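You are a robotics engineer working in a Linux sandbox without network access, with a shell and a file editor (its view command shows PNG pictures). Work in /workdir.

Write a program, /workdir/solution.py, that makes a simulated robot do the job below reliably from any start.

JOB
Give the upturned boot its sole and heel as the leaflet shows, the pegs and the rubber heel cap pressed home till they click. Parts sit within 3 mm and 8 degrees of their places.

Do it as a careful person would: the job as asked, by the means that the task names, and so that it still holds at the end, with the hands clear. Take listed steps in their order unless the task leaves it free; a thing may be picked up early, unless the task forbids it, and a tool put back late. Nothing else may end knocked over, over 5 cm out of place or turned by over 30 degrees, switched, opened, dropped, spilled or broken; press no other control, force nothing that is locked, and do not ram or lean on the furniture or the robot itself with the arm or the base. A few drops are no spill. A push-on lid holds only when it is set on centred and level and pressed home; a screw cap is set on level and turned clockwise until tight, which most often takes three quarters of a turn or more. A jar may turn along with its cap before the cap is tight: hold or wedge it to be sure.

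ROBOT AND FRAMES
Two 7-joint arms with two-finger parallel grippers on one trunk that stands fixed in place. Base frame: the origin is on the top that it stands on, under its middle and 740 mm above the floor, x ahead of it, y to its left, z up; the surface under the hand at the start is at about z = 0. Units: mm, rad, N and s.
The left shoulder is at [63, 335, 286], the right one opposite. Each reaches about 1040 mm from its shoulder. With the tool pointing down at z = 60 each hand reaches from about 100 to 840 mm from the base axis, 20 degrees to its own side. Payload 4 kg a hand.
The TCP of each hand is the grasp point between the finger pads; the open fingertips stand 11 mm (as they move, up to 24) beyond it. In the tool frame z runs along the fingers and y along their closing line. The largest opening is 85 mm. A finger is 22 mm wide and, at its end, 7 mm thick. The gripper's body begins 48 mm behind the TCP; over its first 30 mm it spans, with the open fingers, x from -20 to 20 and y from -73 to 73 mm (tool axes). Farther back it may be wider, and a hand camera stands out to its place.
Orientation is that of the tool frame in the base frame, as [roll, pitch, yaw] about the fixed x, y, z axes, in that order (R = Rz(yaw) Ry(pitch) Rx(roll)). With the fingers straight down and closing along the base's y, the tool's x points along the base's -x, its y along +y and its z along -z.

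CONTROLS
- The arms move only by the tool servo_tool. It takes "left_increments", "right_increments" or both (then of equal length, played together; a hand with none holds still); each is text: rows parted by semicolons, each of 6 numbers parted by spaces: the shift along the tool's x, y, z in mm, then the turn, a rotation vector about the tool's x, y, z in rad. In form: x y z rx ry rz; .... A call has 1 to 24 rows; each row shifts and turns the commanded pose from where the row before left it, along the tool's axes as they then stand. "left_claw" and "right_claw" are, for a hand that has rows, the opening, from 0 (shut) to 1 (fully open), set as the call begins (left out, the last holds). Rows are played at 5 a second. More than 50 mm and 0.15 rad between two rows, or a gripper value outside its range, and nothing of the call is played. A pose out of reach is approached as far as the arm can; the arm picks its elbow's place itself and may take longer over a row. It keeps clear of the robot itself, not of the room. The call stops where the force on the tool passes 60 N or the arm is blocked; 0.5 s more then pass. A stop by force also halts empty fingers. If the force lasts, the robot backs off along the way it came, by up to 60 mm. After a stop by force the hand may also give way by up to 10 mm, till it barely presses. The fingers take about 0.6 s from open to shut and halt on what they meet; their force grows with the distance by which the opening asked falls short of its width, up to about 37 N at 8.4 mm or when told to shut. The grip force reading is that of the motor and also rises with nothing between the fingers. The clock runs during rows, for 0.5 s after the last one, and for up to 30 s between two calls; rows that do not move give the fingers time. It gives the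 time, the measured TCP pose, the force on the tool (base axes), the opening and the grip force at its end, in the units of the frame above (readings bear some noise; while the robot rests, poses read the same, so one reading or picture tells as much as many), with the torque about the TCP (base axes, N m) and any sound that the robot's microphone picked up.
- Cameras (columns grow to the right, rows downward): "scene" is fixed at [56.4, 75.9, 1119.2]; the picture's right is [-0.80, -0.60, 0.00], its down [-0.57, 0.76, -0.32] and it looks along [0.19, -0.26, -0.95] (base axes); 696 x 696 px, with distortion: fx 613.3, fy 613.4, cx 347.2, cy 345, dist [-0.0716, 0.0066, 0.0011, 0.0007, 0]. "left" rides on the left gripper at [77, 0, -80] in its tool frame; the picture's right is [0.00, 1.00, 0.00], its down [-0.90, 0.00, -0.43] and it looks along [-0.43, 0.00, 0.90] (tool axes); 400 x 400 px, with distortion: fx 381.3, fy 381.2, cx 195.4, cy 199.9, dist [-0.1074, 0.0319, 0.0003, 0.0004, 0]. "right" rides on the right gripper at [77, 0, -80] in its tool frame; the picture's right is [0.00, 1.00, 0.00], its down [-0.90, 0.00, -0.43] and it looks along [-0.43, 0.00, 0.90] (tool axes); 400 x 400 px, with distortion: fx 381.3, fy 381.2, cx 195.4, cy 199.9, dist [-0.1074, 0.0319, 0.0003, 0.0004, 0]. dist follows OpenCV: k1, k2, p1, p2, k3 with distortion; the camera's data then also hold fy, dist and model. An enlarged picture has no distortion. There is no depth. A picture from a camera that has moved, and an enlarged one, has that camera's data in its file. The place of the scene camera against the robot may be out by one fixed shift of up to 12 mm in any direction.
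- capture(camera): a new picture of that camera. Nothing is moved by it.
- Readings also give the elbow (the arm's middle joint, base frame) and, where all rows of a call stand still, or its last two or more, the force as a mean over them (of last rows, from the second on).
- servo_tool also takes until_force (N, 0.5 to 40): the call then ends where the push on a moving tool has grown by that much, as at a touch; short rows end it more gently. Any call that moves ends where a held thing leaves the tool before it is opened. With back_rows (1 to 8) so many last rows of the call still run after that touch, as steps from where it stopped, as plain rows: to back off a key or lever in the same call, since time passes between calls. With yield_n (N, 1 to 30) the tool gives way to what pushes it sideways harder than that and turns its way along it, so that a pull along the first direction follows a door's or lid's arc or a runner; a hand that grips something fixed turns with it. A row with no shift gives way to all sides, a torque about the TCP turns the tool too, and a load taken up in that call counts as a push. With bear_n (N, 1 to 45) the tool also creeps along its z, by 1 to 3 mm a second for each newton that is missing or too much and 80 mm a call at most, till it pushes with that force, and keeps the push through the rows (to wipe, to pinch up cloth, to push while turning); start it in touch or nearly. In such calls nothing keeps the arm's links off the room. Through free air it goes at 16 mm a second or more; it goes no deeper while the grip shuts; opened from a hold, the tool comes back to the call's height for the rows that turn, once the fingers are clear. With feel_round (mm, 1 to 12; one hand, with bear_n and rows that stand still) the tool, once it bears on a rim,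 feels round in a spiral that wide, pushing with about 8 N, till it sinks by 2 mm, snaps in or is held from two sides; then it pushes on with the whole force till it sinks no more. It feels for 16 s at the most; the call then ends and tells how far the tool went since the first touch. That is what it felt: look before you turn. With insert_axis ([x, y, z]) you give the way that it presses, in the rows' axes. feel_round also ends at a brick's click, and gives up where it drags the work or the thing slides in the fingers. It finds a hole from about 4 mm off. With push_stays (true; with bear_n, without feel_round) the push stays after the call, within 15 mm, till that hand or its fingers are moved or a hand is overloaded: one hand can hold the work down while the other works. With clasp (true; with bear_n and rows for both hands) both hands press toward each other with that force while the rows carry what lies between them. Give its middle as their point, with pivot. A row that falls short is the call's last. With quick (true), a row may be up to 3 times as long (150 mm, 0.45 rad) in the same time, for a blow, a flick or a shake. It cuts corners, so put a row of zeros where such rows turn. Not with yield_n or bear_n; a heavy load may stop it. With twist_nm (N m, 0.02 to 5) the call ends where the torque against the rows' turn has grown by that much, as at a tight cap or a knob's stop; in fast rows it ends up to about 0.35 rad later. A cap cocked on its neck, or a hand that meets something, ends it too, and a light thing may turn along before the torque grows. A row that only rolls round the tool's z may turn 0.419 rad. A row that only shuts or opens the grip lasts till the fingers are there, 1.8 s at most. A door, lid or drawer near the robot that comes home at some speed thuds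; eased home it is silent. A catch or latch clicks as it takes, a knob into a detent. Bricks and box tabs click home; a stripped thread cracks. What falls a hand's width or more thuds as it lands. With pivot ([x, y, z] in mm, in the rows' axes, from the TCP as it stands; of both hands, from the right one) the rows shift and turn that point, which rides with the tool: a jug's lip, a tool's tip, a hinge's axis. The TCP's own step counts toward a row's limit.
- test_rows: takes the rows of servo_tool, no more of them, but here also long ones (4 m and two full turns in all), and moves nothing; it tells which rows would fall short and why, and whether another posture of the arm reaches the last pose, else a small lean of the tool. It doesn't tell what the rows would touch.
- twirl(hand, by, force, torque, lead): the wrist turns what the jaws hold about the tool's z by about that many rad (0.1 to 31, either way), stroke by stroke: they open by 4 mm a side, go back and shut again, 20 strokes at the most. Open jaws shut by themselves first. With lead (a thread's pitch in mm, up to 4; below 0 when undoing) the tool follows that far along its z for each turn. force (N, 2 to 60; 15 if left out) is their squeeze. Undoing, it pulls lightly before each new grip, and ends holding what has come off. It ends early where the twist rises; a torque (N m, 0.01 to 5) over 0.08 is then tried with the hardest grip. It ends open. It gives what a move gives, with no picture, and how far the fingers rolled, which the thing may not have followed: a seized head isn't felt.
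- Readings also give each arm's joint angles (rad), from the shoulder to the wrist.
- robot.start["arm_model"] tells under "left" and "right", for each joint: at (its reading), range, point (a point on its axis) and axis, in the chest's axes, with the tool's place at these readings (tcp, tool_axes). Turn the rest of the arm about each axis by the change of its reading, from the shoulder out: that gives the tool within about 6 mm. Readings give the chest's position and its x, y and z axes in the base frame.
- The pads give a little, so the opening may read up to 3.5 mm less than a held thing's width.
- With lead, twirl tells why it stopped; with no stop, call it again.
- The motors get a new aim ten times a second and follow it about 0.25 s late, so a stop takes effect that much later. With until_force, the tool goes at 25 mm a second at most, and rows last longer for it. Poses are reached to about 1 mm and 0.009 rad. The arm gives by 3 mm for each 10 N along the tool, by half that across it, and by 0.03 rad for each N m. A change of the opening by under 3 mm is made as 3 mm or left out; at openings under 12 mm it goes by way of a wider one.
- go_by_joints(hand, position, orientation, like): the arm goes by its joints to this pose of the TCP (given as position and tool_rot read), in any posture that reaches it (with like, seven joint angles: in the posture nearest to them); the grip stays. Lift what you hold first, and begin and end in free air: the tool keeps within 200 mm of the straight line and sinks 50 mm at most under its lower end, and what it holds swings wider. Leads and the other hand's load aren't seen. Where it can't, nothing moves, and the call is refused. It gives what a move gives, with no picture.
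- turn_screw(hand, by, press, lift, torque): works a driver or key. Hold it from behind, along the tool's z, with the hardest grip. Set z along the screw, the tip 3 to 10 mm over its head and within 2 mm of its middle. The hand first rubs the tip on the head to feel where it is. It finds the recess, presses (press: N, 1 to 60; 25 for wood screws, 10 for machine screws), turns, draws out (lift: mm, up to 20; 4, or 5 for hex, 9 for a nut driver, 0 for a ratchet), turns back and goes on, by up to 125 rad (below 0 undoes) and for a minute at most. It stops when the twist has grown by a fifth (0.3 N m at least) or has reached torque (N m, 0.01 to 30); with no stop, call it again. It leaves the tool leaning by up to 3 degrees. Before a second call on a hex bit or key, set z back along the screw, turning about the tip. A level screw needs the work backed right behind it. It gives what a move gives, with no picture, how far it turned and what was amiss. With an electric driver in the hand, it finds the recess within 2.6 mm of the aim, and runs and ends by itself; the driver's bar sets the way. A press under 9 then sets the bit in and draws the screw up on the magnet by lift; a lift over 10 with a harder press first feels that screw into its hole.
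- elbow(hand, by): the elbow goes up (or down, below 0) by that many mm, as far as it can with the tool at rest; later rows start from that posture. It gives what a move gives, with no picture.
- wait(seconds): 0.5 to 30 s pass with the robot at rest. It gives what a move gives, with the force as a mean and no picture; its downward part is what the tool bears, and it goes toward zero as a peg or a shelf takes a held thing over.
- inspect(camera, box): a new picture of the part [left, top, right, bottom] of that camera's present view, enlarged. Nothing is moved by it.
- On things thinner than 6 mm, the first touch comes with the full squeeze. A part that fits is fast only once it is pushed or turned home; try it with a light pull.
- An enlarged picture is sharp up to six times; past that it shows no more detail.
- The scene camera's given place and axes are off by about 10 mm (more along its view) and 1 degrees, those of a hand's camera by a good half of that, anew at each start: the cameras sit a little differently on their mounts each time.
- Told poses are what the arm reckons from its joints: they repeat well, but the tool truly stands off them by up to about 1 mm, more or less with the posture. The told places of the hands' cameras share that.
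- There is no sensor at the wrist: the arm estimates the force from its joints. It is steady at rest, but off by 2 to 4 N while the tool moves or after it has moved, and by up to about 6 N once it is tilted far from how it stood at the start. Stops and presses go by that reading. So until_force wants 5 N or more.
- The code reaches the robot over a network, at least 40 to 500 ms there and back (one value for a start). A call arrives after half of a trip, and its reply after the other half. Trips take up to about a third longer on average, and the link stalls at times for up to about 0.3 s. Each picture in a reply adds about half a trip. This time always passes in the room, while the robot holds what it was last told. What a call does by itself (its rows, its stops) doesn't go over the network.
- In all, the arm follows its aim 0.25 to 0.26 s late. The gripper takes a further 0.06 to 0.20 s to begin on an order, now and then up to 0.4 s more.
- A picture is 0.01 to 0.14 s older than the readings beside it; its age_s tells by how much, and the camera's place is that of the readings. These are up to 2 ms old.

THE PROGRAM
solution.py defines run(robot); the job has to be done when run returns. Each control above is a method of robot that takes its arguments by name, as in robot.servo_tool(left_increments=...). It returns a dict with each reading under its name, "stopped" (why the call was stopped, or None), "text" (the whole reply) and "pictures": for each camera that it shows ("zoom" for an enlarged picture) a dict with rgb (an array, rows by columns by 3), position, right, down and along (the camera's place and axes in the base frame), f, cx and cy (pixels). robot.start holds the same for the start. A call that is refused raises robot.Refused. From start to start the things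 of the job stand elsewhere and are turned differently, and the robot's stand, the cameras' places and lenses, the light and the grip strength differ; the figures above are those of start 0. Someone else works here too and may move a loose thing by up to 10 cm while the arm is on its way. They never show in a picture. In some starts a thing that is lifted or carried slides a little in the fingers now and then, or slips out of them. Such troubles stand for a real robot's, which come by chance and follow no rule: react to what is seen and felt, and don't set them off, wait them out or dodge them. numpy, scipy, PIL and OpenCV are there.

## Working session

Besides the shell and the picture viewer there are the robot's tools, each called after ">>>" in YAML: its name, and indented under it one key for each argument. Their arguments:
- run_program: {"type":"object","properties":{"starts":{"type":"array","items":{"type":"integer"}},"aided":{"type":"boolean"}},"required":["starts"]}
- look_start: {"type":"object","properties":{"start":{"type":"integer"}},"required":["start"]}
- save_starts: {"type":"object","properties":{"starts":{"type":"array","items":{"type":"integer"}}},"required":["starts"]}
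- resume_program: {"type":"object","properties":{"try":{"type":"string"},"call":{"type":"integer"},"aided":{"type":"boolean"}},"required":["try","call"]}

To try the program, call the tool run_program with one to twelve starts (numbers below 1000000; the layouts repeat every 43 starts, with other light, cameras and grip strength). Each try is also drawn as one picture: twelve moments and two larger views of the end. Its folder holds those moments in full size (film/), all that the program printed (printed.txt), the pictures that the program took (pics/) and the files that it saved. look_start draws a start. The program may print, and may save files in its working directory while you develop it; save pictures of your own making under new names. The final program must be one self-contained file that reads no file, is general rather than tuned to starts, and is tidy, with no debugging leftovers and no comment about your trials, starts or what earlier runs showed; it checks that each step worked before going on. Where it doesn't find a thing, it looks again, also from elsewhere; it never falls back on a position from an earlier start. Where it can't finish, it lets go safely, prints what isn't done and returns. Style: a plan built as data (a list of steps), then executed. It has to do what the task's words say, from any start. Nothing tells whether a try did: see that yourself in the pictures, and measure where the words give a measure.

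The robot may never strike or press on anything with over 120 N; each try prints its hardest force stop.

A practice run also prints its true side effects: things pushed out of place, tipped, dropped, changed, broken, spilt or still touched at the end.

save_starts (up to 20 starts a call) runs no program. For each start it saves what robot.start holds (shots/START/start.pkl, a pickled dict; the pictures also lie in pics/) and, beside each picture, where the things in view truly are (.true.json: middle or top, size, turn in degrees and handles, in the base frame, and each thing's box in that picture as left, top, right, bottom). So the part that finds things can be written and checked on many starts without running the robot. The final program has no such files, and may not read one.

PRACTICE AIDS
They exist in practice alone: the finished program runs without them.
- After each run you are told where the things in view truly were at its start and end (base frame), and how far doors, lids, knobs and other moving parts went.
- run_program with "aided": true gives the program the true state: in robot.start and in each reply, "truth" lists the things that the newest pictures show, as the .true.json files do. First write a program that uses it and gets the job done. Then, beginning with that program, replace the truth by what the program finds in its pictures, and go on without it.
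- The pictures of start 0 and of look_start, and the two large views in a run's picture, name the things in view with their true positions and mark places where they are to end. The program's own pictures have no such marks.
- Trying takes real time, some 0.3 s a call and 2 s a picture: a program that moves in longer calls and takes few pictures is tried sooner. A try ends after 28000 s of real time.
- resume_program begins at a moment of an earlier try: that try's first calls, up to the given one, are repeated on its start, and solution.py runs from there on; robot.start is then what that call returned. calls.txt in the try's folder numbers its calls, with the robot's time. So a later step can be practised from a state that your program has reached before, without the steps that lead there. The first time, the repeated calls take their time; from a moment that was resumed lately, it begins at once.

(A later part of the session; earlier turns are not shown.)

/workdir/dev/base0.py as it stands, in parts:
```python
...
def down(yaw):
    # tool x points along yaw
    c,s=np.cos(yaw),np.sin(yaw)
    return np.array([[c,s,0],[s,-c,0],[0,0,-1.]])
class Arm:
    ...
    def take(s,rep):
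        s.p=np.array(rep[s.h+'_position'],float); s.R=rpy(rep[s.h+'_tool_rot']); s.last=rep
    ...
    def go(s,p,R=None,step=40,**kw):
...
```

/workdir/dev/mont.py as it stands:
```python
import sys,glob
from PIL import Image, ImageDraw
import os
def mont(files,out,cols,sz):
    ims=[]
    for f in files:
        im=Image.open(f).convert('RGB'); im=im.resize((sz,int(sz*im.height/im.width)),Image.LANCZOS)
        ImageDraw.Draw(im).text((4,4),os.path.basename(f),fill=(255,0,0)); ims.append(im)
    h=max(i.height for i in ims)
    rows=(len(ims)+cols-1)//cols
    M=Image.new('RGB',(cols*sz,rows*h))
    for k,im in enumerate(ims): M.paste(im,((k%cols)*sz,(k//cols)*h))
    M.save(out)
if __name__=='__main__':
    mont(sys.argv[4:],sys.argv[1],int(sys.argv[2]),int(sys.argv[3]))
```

View /workdir/pics/a.png

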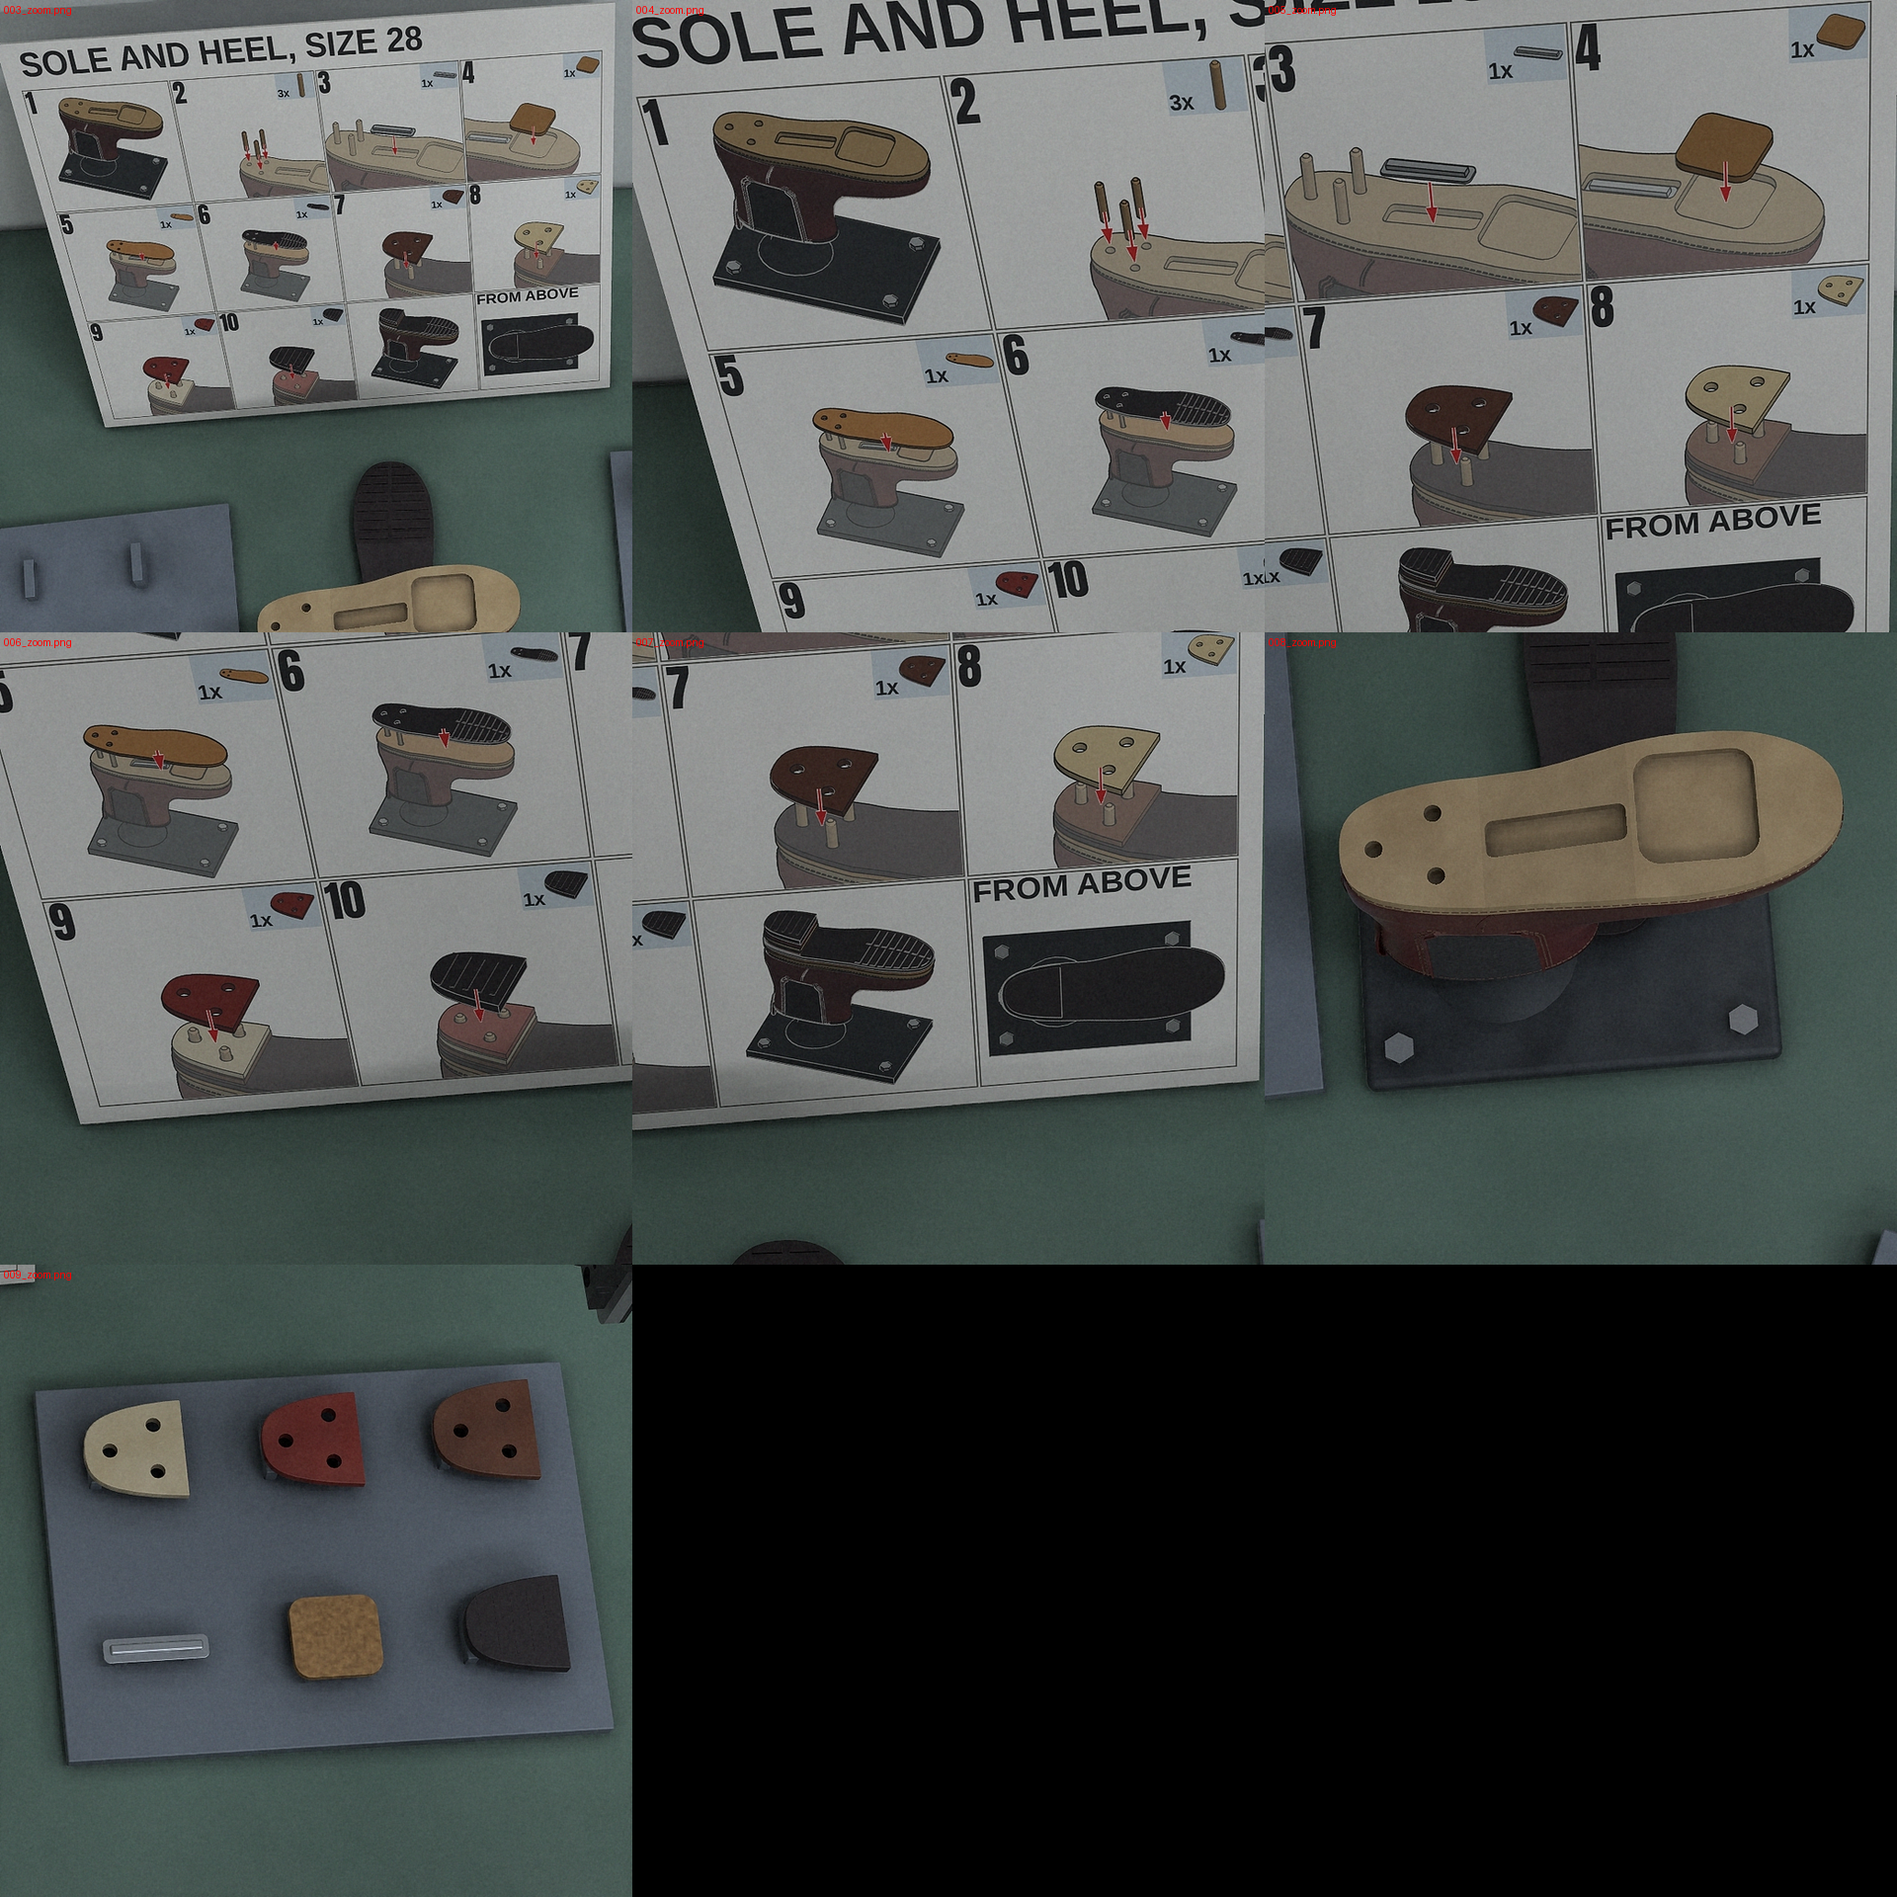

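View /workdir/pics/b.png

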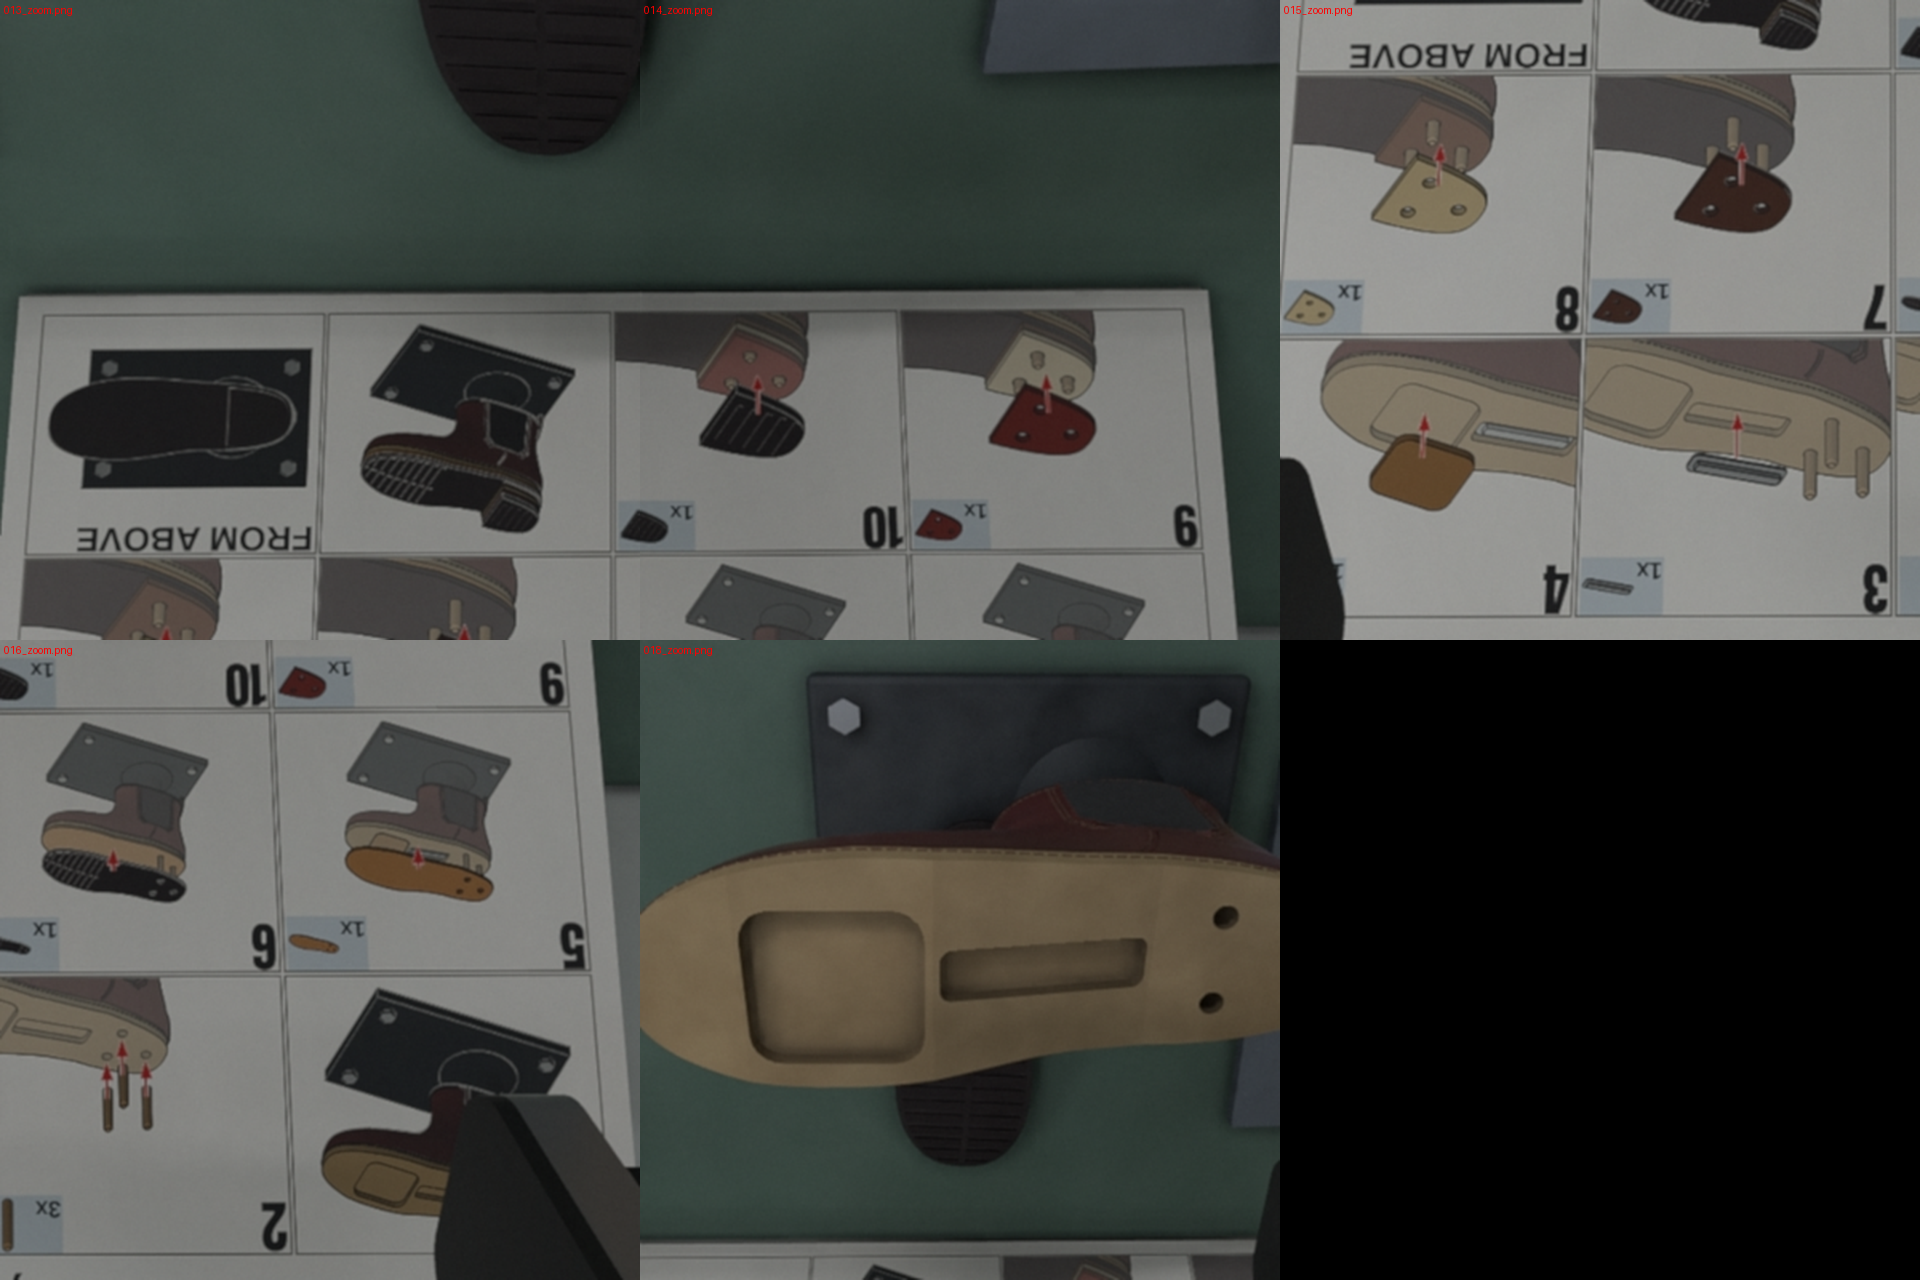

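```bash
cd /workdir
cat dev/base0.py > solution.py; cat >> solution.py <<'E'
def run(robot):
    L=Arm(robot,'left'); R=Arm(robot,'right')
    def show(tag,rep,h='right'):
        print(tag,rep['t'],rep[h+'_position'],rep[h+'_tool_rot'],rep[h+'_ft_force'],rep[h+'_width'],rep[h+'_grip_force'],rep[h+'_joint angles'],rep['stopped'])
    def sv(rows,**kw):
        rep=robot.servo_tool(right_increments=rows,**kw); R.take(rep); return rep
    show('start',robot.start)
    rep=robot.go_by_joints(hand='left',position=[350,420,420],orientation=[3.1416,0,3.1416]); print(rep['text'])
    rep=robot.test_rows(right_increments='-200 0 0 0 0 0;0 0 0 0 0 3;0 0 0 0 0 -5; 900 0 0 0 0 0'); print(rep)
    rep=R.go([520,-420,150],down(np.pi)); show('go',rep)
    for i in range(3): show('wait',robot.wait(seconds=0.5))
    for i in range(2): show('zero',sv('0 0 0 0 0 0'))
    for i in range(5): show('x+.3',sv('0.3 0 0 0 0 0'))
    for i in range(5): show('x-.3',sv('-0.3 0 0 0 0 0'))
    for i in range(4): show('y+.3',sv('0 0.3 0 0 0 0'))
    for i in range(4): show('y-.3',sv('0 -0.3 0 0 0 0'))
    for i in range(3): show('z+.3',sv('0 0 0.3 0 0 0'))
    for i in range(3): show('z-.3',sv('0 0 -0.3 0 0 0'))
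    for i in range(3): show('rz',sv('0 0 0 0 0 0.003'))
    for i in range(3): show('rx',sv('0 0 0 0.003 0 0'))
    show('back',sv('0 0 0 -0.009 0 -0.009'))
    rep=R.go([560,-440,45],down(np.pi))
    for c in (1,0.85,0.7,0.55,0.4,0.25,0.1,0):
        show('claw %.2f'%c,sv('0 0 0 0 0 0;0 0 0 0 0 0',right_claw=c))
        robot.capture(camera='right')
        rep=sv(';'.join(['0 0 2 0 0 0']*22),until_force=6); show('touch',rep)
        if c==1: print(rep['text'])
        show('wait',robot.wait(seconds=0.5))
        show('up',sv('0 0 -15 0 0 0'))
        show('up',sv('0 0 -10 0 0 0'))
E
```

```text
(no output)
```

>>> run_program:
  starts: [4]

```text
start 4: the program ran to its end; ended at 107 s after 88 calls; force stops 0; side effects: none; picture: runs/006_start4/film.png
truly, at the start (base frame, mm): leather midsole middle [236.0, 293.0, 8.0], turned 1.0 degrees; rubber outsole middle [409.0, 46.0, 13.0], turned -3.0 degrees; brown heel lift middle [449.0, -350.0, 19.0], turned -91.0 degrees; cream heel lift middle [452.0, -181.0, 19.0], turned -91.0 degrees; red heel lift middle [451.0, -266.0, 19.0], turned -91.0 degrees; steel shank middle [353.0, -180.0, 19.0], turned -91.0 degrees; cork filler middle [351.0, -265.0, 19.0], turned -91.0 degrees; beech peg middle [156.0, -71.0, 21.0], turned -113.0 degrees; beech peg middle [140.0, -108.0, 21.0], turned -113.0 degrees; beech peg middle [124.0, -145.0, 21.0], turned -113.0 degrees; rubber heel cap middle [349.0, -349.0, 21.0], turned -91.0 degrees; leaflet middle [648.0, 66.0, 133.0], turned -90.0 degrees; heel board middle [396.0, -265.0, 9.0], turned -91.0 degrees
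truly, at the end (base frame, mm): leather midsole middle [236.0, 293.0, 8.0], turned 1.0 degrees; rubber outsole middle [409.0, 46.0, 13.0], turned -3.0 degrees; brown heel lift middle [449.0, -350.0, 19.0], turned -91.0 degrees; cream heel lift middle [452.0, -181.0, 19.0], turned -91.0 degrees; red heel lift middle [451.0, -266.0, 19.0], turned -91.0 degrees; steel shank middle [353.0, -180.0, 19.0], turned -91.0 degrees; cork filler middle [351.0, -265.0, 19.0], turned -91.0 degrees; beech peg middle [156.0, -71.0, 21.0], turned -113.0 degrees; beech peg middle [140.0, -108.0, 21.0], turned -113.0 degrees; beech peg middle [124.0, -145.0, 21.0], turned -113.0 degrees; rubber heel cap middle [349.0, -349.0, 21.0], turned -91.0 degrees; heel board middle [396.0, -265.0, 9.0], turned -91.0 degrees; sole board middle [365.0, 288.0, 14.0], turned -88.0 degrees
83.1 [559.6, -439.5, 48.7] [3.141, 0.002, -3.142] [-2.3, -0.1, -1.1] 21.1 0.1 [2.297, -1.098, 2.018, 1.634, 1.079, 1.143, 2.571] None
touch 86.9 [559.4, -440.0, 24.3] [3.141, 0.002, 3.14] [-0.4, 0.8, 1.4] 21.1 0.1 [2.306, -1.138, 2.042, 1.642, 1.122, 1.112, 2.546] stopped in row 15 (right hand): the force on the tool changed by as much as was asked; the commanded pose now lies on the row's line, as far along as the tool got
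wait 88.1 [559.5, -440.0, 24.4] [3.141, 0.002, -3.142] [-0.6, 0.9, 0.8] 21.1 0.1 [2.304, -1.138, 2.044, 1.642, 1.122, 1.112, 2.546] None
up 89.0 [558.7, -439.7, 39.6] [3.141, 0.002, -3.142] [-1.1, 1.4, -0.8] 21.1 0.0 [2.297, -1.115, 2.019, 1.641, 1.101, 1.134, 2.555] None
up 90.0 [559.2, -440.2, 49.4] [3.141, 0.002, 3.14] [0.3, 1.1, 0.2] 21.1 0.1 [2.292, -1.103, 2.005, 1.634, 1.087, 1.154, 2.566] None
claw 0.10 91.5 [559.1, -440.3, 49.5] [3.141, 0.002, 3.14] [0.3, 1.1, 0.1] 8.4 0.1 [2.292, -1.103, 2.005, 1.634, 1.087, 1.154, 2.566] None
touch 95.4 [559.0, -439.9, 24.5] [3.141, 0.002, 3.14] [-0.4, 0.2, 0.9] 8.4 0.1 [2.3, -1.143, 2.032, 1.646, 1.133, 1.121, 2.539] stopped in row 15 (right hand): the force on the tool changed by as much as was asked; the commanded pose now lies on the row's line, as far along as the tool got
wait 96.6 [559.1, -440.0, 24.6] [3.141, 0.002, 3.14] [-0.4, 0.2, 0.2] 8.4 0.0 [2.3, -1.143, 2.032, 1.646, 1.133, 1.121, 2.539] None
up 97.7 [559.5, -440.2, 39.9] [3.141, 0.003, 3.14] [-1.1, 0.0, -1.5] 8.4 0.0 [2.293, -1.122, 2.009, 1.639, 1.112, 1.145, 2.552] None
up 98.5 [559.0, -439.6, 49.7] [3.141, 0.003, 3.14] [-2.2, -0.3, -1.0] 8.4 0.0 [2.288, -1.11, 1.995, 1.635, 1.096, 1.161, 2.557] None
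claw 0.00 99.8 [559.0, -439.6, 49.4] [3.141, 0.002, 3.14] [-2.1, -0.3, -1.1] 0.0 28.0 [2.288, -1.11, 1.995, 1.635, 1.096, 1.161, 2.559] None
touch 103.8 [559.7, -439.6, 24.3] [3.141, 0.002, 3.14] [-0.3, 0.1, 1.4] 0.0 27.4 [2.299, -1.152, 2.021, 1.644, 1.141, 1.129, 2.534] stopped in row 15 (right hand): the force on the tool changed by as much as was asked; the commanded pose now lies on the row's line, as far along as the tool got
wait 104.9 [559.6, -439.7, 24.3] [3.141, 0.002, 3.14] [-0.3, 0.2, 0.9] 0.0 27.6 [2.299, -1.152, 2.021, 1.644, 1.141, 1.127, 2.534] None
up 105.8 [559.3, -440.3, 39.5] [3.141, 0.003, 3.14] [-0.9, -0.3, 0.6] 0.0 26.8 [2.29, -1.129, 1.998, 1.641, 1.121, 1.152, 2.545] None
up 106.8 [559.3, -439.4, 48.6] [3.141, 0.002, 3.14] [-0.4, 1.1, 0.2] 0.0 28.0 [2.286, -1.117, 1.984, 1.635, 1.107, 1.169, 2.552] None
```

```bash
cd /workdir; cut -c1-230 runs/006_start4/printed.txt | sed -n '2,110p' | grep -v '^up\|chest\|elbow'; python3 dev/mont.py pics/a.png 4 400 runs/006_start4/pics/0[1-9]*right.png
```

```text
t: 4.9
left_position: [346.5, 413.9, 432.2]
left_tool_rot: [3.121, 0.03, -3.128]
left_ft_force: [-1.0, -0.4, 1.2]
left_moment: [-0.1, -0.58, -0.2]
left_width: 85.2
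left_grip_force: 0.0
left_joint angles: [1.7, -0.651, 0.977, 1.538, 0.606, 1.932, 2.538]
right_position: [330.7, -319.7, 399.2]
right_tool_rot: [3.141, 0.001, 3.142]
right_ft_force: [0.1, -0.2, 0.1]
right_moment: [0.01, 0.01, -0.04]
right_width: 85.2
right_grip_force: 0.0
right_joint angles: [1.614, -0.431, 1.018, 1.686, 0.367, 1.684, 2.543]
the left upper arm leant on something, up to 66 N
hardest press of base, trunk or arm so far: 62 N
stops so far: 1
stopped (left hand): the arm was blocked (upper arm on something outside); the commanded pose is now the measured one
{'stopped': None, 'text': 'right hand would fall short: row 3, 4 (row 3: joint 6, 7 at its end (1 is at the shoulder); short by 3.0 mm and 1.326 rad; no clear posture reaches the last pose from here)', 'right hand would fall short
right go [ 520 -420  150] -> [ 519.7 -420.7  149.9] rot err [ 0.0016 -0.004  -0.0006] []
go 7.5 [519.7, -420.7, 149.9] [3.14, -0.004, 3.141] [-0.8, -0.1, 0.3] 85.2 0.0 [2.225, -0.876, 1.915, 1.693, 0.873, 1.23, 2.615] None
wait 8.7 [519.5, -420.6, 150.2] [-3.141, 0.002, -3.141] [-1.2, 0.5, 0.9] 85.2 0.1 [2.224, -0.873, 1.913, 1.698, 0.874, 1.227, 2.611] None
wait 9.9 [519.5, -420.6, 150.2] [-3.141, 0.002, -3.141] [-1.2, 0.4, 0.8] 85.2 0.1 [2.224, -0.873, 1.913, 1.698, 0.874, 1.227, 2.611] None
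wait 11.1 [519.5, -420.6, 150.2] [-3.141, 0.002, -3.141] [-1.2, 0.4, 0.8] 85.2 0.0 [2.224, -0.873, 1.913, 1.698, 0.874, 1.227, 2.611] None
zero 11.9 [519.5, -420.6, 150.2] [-3.141, 0.002, -3.141] [-1.2, 0.4, 0.8] 85.2 0.0 [2.224, -0.873, 1.913, 1.698, 0.874, 1.227, 2.611] None
zero 12.8 [519.5, -420.6, 150.2] [-3.141, 0.002, -3.141] [-1.2, 0.5, 0.8] 85.2 0.1 [2.224, -0.873, 1.913, 1.698, 0.874, 1.227, 2.611] None
x+.3 13.6 [519.5, -420.6, 150.2] [-3.141, 0.002, -3.141] [-1.2, 0.4, 0.9] 85.2 0.0 [2.224, -0.873, 1.913, 1.698, 0.874, 1.227, 2.611] None
x+.3 14.5 [519.5, -420.6, 150.2] [-3.141, 0.002, -3.141] [-1.3, 0.4, 0.9] 85.2 0.0 [2.224, -0.873, 1.913, 1.698, 0.874, 1.227, 2.611] None
x+.3 15.3 [518.5, -420.0, 149.7] [-3.141, 0.0, -3.141] [-0.9, 0.0, 0.2] 85.2 0.2 [2.224, -0.873, 1.913, 1.702, 0.874, 1.225, 2.609] None
x+.3 16.2 [518.6, -420.1, 150.0] [-3.141, 0.002, -3.141] [-0.4, -0.3, 0.7] 85.2 0.0 [2.222, -0.871, 1.911, 1.702, 0.874, 1.225, 2.609] None
x+.3 17.1 [518.6, -420.1, 149.9] [-3.141, 0.002, -3.141] [-0.4, -0.2, 0.7] 85.2 0.0 [2.222, -0.871, 1.911, 1.702, 0.874, 1.225, 2.609] None
x-.3 17.9 [518.6, -420.1, 150.0] [-3.141, 0.002, -3.141] [-0.4, -0.3, 0.6] 85.2 0.1 [2.222, -0.871, 1.911, 1.702, 0.874, 1.225, 2.609] None
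x-.3 18.8 [518.6, -420.1, 150.0] [-3.141, 0.002, -3.141] [-0.4, -0.3, 0.7] 85.2 0.1 [2.222, -0.871, 1.911, 1.702, 0.874, 1.225, 2.609] None
x-.3 19.7 [519.9, -420.4, 150.3] [-3.141, 0.002, -3.141] [-1.0, -0.3, 0.9] 85.2 0.1 [2.224, -0.873, 1.913, 1.698, 0.874, 1.227, 2.611] None
x-.3 20.6 [519.4, -420.4, 150.2] [-3.141, 0.002, -3.141] [-1.4, 0.0, 0.9] 85.2 0.0 [2.224, -0.873, 1.911, 1.7, 0.874, 1.227, 2.611] None
x-.3 21.5 [519.4, -420.4, 150.2] [-3.141, 0.002, -3.141] [-1.3, 0.0, 0.9] 85.2 0.2 [2.224, -0.873, 1.911, 1.7, 0.874, 1.227, 2.611] None
y+.3 22.3 [519.4, -420.4, 150.2] [-3.141, 0.002, -3.141] [-1.4, 0.0, 0.9] 85.2 0.0 [2.224, -0.873, 1.911, 1.7, 0.874, 1.227, 2.611] None
y+.3 23.2 [519.4, -420.4, 150.2] [-3.141, 0.002, -3.141] [-1.4, 0.0, 0.9] 85.2 0.0 [2.224, -0.873, 1.911, 1.7, 0.874, 1.227, 2.611] None
y+.3 24.0 [520.3, -419.6, 150.3] [-3.141, 0.0, -3.141] [-1.2, 0.4, 1.0] 85.2 0.0 [2.227, -0.874, 1.913, 1.696, 0.874, 1.229, 2.609] None
y+.3 24.9 [520.3, -419.6, 150.3] [-3.141, 0.002, -3.141] [-1.1, 0.3, 1.0] 85.2 0.1 [2.227, -0.874, 1.913, 1.696, 0.874, 1.229, 2.609] None
y-.3 25.8 [520.3, -419.6, 150.3] [-3.141, 0.002, -3.141] [-1.1, 0.4, 1.0] 85.2 0.1 [2.227, -0.874, 1.913, 1.696, 0.874, 1.229, 2.609] None
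y-.3 26.7 [520.3, -419.6, 150.3] [-3.141, 0.002, -3.141] [-1.2, 0.3, 1.0] 85.2 0.0 [2.227, -0.874, 1.913, 1.696, 0.874, 1.229, 2.609] None
y-.3 27.6 [520.3, -420.6, 150.1] [-3.141, 0.002, -3.141] [-1.2, -0.2, 0.3] 85.2 0.0 [2.225, -0.874, 1.911, 1.696, 0.874, 1.229, 2.611] None
y-.3 28.4 [520.3, -420.5, 150.0] [-3.141, 0.002, -3.141] [-1.2, -0.2, 0.3] 85.2 0.1 [2.225, -0.874, 1.913, 1.696, 0.874, 1.229, 2.611] None
z+.3 29.3 [520.3, -420.5, 150.1] [-3.141, 0.002, -3.141] [-1.2, -0.2, 0.3] 85.2 0.0 [2.225, -0.874, 1.913, 1.696, 0.874, 1.229, 2.611] None
z+.3 30.1 [520.3, -420.5, 150.0] [-3.141, 0.002, -3.141] [-1.2, -0.2, 0.3] 85.2 0.2 [2.225, -0.874, 1.913, 1.696, 0.874, 1.229, 2.611] None
z+.3 31.0 [520.2, -420.3, 148.9] [-3.141, 0.002, -3.141] [-0.3, -0.6, 1.1] 85.2 0.1 [2.225, -0.876, 1.913, 1.698, 0.878, 1.227, 2.611] None
z-.3 31.9 [520.2, -420.3, 148.9] [-3.141, 0.002, -3.141] [-0.3, -0.7, 1.1] 85.2 0.0 [2.225, -0.876, 1.913, 1.698, 0.878, 1.227, 2.611] None
z-.3 32.8 [520.2, -420.7, 150.2] [-3.141, 0.002, -3.141] [-0.4, -0.7, 0.5] 85.2 0.0 [2.224, -0.874, 1.911, 1.696, 0.876, 1.229, 2.611] None
z-.3 33.6 [520.2, -420.7, 150.1] [-3.141, 0.002, -3.141] [-0.4, -0.7, 0.5] 85.2 0.1 [2.225, -0.874, 1.911, 1.696, 0.876, 1.229, 2.611] None
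rz 34.5 [520.2, -420.7, 150.1] [-3.141, 0.002, -3.141] [-0.4, -0.7, 0.5] 85.2 0.0 [2.225, -0.874, 1.911, 1.696, 0.876, 1.229, 2.611] None
rz 35.4 [520.2, -420.7, 150.0] [-3.142, 0.0, 3.131] [-0.6, -0.5, 0.1] 85.2 0.0 [2.225, -0.874, 1.913, 1.696, 0.874, 1.227, 2.602] None
rz 36.4 [520.2, -420.7, 150.1] [-3.142, 0.002, 3.133] [-0.6, -0.5, 0.2] 85.2 0.0 [2.225, -0.874, 1.913, 1.696, 0.874, 1.227, 2.604] None
rx 37.2 [520.2, -420.7, 150.1] [-3.142, 0.002, 3.133] [-0.6, -0.5, 0.1] 85.2 0.0 [2.225, -0.874, 1.913, 1.696, 0.874, 1.227, 2.604] None
rx 38.1 [520.1, -420.5, 150.0] [-3.133, 0.0, 3.133] [-0.4, 0.1, 0.4] 85.2 0.1 [2.232, -0.871, 1.918, 1.696, 0.878, 1.23, 2.597] None
rx 39.0 [520.2, -420.6, 150.1] [-3.133, 0.0, 3.133] [-0.4, 0.1, 0.4] 85.2 0.1 [2.232, -0.871, 1.916, 1.696, 0.878, 1.23, 2.597] None
back 39.8 [520.2, -420.9, 150.1] [3.142, 0.002, -3.142] [-0.2, -0.7, 0.1] 85.2 0.1 [2.224, -0.876, 1.909, 1.696, 0.876, 1.229, 2.611] None
right go [ 560 -440   45] -> [ 559.5 -439.5   44.8] rot err [ 0.0016 -0.002   0.0004] []
claw 1.00 42.2 [559.3, -440.0, 44.7] [3.141, 0.002, -3.142] [-0.1, -0.1, 0.2] 85.2 0.0 [2.314, -1.075, 2.072, 1.634, 1.045, 1.101, 2.592] None
touch 47.2 [559.4, -439.4, 10.9] [3.141, 0.0, -3.142] [-1.0, -0.5, 0.4] 85.2 0.3 [2.332, -1.122, 2.119, 1.648, 1.096, 1.045, 2.562] stopped in row 20 (right hand): the force on the tool changed by as much as was asked; the command
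t: 47.2
left_position: [346.6, 413.9, 432.2]
left_tool_rot: [3.122, 0.03, -3.128]
left_ft_force: [-1.0, -0.5, 1.3]
left_moment: [-0.1, -0.6, -0.19]
left_width: 85.2
left_grip_force: 0.0
left_joint angles: [1.702, -0.653, 0.977, 1.538, 0.607, 1.932, 2.538]
right_position: [559.4, -439.4, 10.9]
right_tool_rot: [3.141, 0.0, -3.142]
right_ft_force: [-1.0, -0.5, 0.4]
right_moment: [0.01, -0.08, 0.15]
right_width: 85.2
right_grip_force: 0.3
right_joint angles: [2.332, -1.122, 2.119, 1.648, 1.096, 1.045, 2.562]
right joints allow a turn about the tool's z of: [6.283, -0.524]
hardest press of base, trunk or arm so far: 62 N
stops so far: 1
stopped in row 20 (right hand): the force on the tool changed by as much as was asked; the commanded pose now lies on the row's line, as far along as the tool got
wait 48.4 [559.5, -439.5, 10.9] [3.141, 0.002, -3.142] [-1.0, -0.3, 0.2] 85.2 0.1 [2.332, -1.122, 2.119, 1.648, 1.096, 1.045, 2.562] None
claw 0.85 51.4 [559.4, -439.4, 35.4] [3.141, 0.002, -3.142] [-0.3, -0.3, -0.8] 72.5 0.1 [2.318, -1.089, 2.08, 1.639, 1.061, 1.089, 2.581] None
touch 54.9 [559.4, -439.6, 15.7] [3.141, 0.002, -3.142] [-0.7, 0.3, 0.0] 72.5 0.3 [2.325, -1.122, 2.101, 1.646, 1.098, 1.061, 2.56] stopped in row 13 (right hand): the force on the tool changed by as much as was asked; the command
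wait 56.1 [559.4, -439.7, 15.7] [3.141, 0.002, -3.142] [-0.8, 0.3, -0.2] 72.5 0.1 [2.325, -1.122, 2.101, 1.646, 1.098, 1.061, 2.56] None
claw 0.70 59.0 [559.3, -439.9, 40.2] [3.141, 0.002, -3.142] [-0.6, -0.3, -0.7] 59.3 0.0 [2.311, -1.089, 2.063, 1.637, 1.065, 1.105, 2.581] None
touch 62.7 [559.4, -439.6, 19.2] [3.141, 0.0, 3.14] [-1.7, 2.2, -0.1] 59.3 0.4 [2.318, -1.124, 2.084, 1.644, 1.101, 1.077, 2.559] stopped in row 13 (right hand): the force on the tool changed by as much as was asked; the commanded
wait 63.9 [559.5, -439.8, 19.2] [3.141, 0.002, -3.142] [-1.5, 2.2, -0.4] 59.3 0.2 [2.318, -1.124, 2.084, 1.644, 1.101, 1.077, 2.559] None
claw 0.55 67.0 [559.1, -439.6, 44.6] [3.141, 0.002, -3.142] [-0.1, -0.2, -1.1] 47.3 0.0 [2.306, -1.089, 2.046, 1.637, 1.066, 1.121, 2.578] None
touch 70.8 [559.6, -440.2, 21.5] [3.141, 0.002, -3.142] [-0.4, 0.1, 0.1] 47.3 0.1 [2.313, -1.127, 2.07, 1.642, 1.108, 1.089, 2.557] stopped in row 14 (right hand): the force on the tool changed by as much as was asked; the command
wait 71.9 [559.6, -440.2, 21.5] [3.141, 0.002, -3.142] [-0.4, 0.2, -0.3] 47.3 0.0 [2.313, -1.127, 2.07, 1.642, 1.108, 1.089, 2.555] None
claw 0.40 75.1 [559.4, -439.6, 46.3] [3.141, 0.002, -3.142] [-0.7, 0.1, -0.9] 34.3 0.1 [2.302, -1.094, 2.032, 1.634, 1.073, 1.133, 2.574] None
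touch 78.9 [559.7, -440.1, 23.4] [3.141, 0.002, 3.14] [-0.4, -0.6, 1.2] 34.3 0.2 [2.309, -1.133, 2.056, 1.642, 1.115, 1.101, 2.552] stopped in row 14 (right hand): the force on the tool changed by as much as was asked; the command
wait 80.0 [559.7, -440.1, 23.4] [3.141, 0.002, -3.142] [-0.5, -0.6, 0.8] 34.3 0.0 [2.309, -1.133, 2.056, 1.642, 1.115, 1.101, 2.552] None
```

View /workdir/pics/a.png

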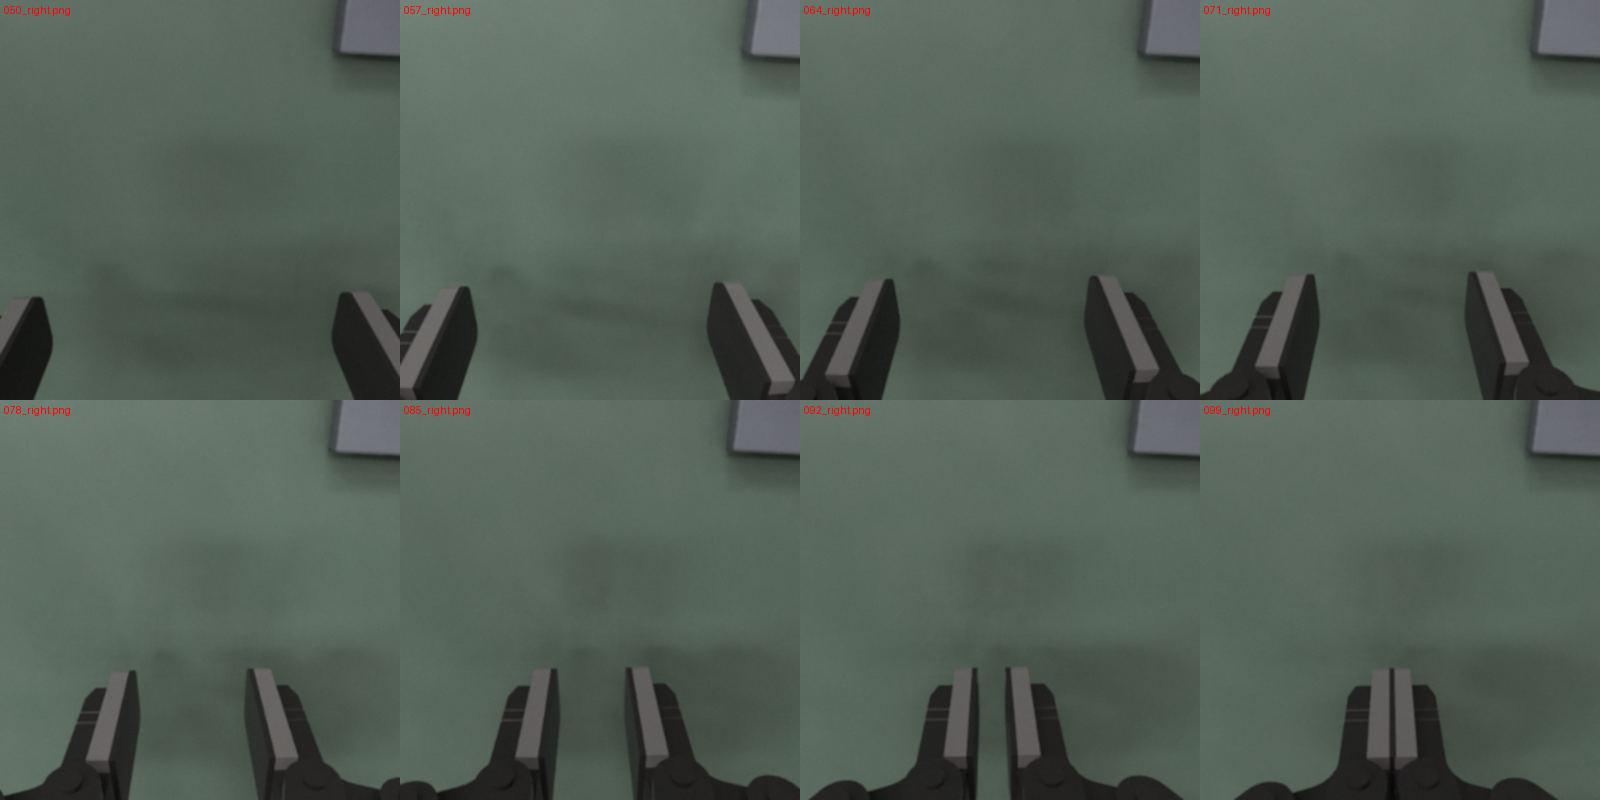

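```bash
cd /workdir
cat > dev/ortho_scene.py <<'E'
import pickle,sys,numpy as np,cv2
def proj(c,P):
    d=P-c['position']; x=d@c['right'];y=d@c['down'];z=d@c['along']
    z=np.where(z>1,z,np.nan);x=x/z;y=y/z
    k1,k2,p1,p2,k3=c.get('dist',np.zeros(5)); r=x*x+y*y; s=1+k1*r+k2*r*r
    s=np.where(r<1.2,s,np.nan)
    return np.stack([c['f']*(x*s+2*p1*x*y+p2*(r+2*x*x))+c['cx'],c.get('fy',c['f'])*(y*s+p1*(r+2*y*y)+2*p2*x*y)+c['cy']],-1)
ims=[]
S=4
for i in map(int,sys.argv[1:]):
    c=pickle.load(open(f'shots/{i}/start.pkl','rb'))['pictures']['scene']
    X,Y=np.meshgrid(np.arange(900,-500,-S),np.arange(900,-1000,-S),indexing='ij')
    uv=np.nan_to_num(proj(c,np.stack([X,Y,0*X],-1).astype(float)),nan=-5).astype(np.float32)
    im=cv2.remap(c['rgb'],uv[...,0],uv[...,1],cv2.INTER_LINEAR)
    im=np.clip(im*1.3,0,255).astype(np.uint8)
    for x in range(-400,900,200): im[(900-x)//S,::3]=(255,255,0) if x else (255,0,0)
    for y in range(-800,900,200): im[::3,(900-y)//S]=(255,255,0) if y else (255,0,0)
    cv2.putText(im,str(i),(5,20),0,0.7,(255,0,0),2); ims.append(im)
while len(ims)%4: ims.append(0*ims[0])
M=np.vstack([np.hstack(ims[k:k+4]) for k in range(0,len(ims),4)])
cv2.imwrite('pics/a.png',M[...,::-1])
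E
python3 dev/ortho_scene.py 0 1 2 6 7 33 9 10 11 14 17 21 22 26 39 41
```

```text
(no output)
```

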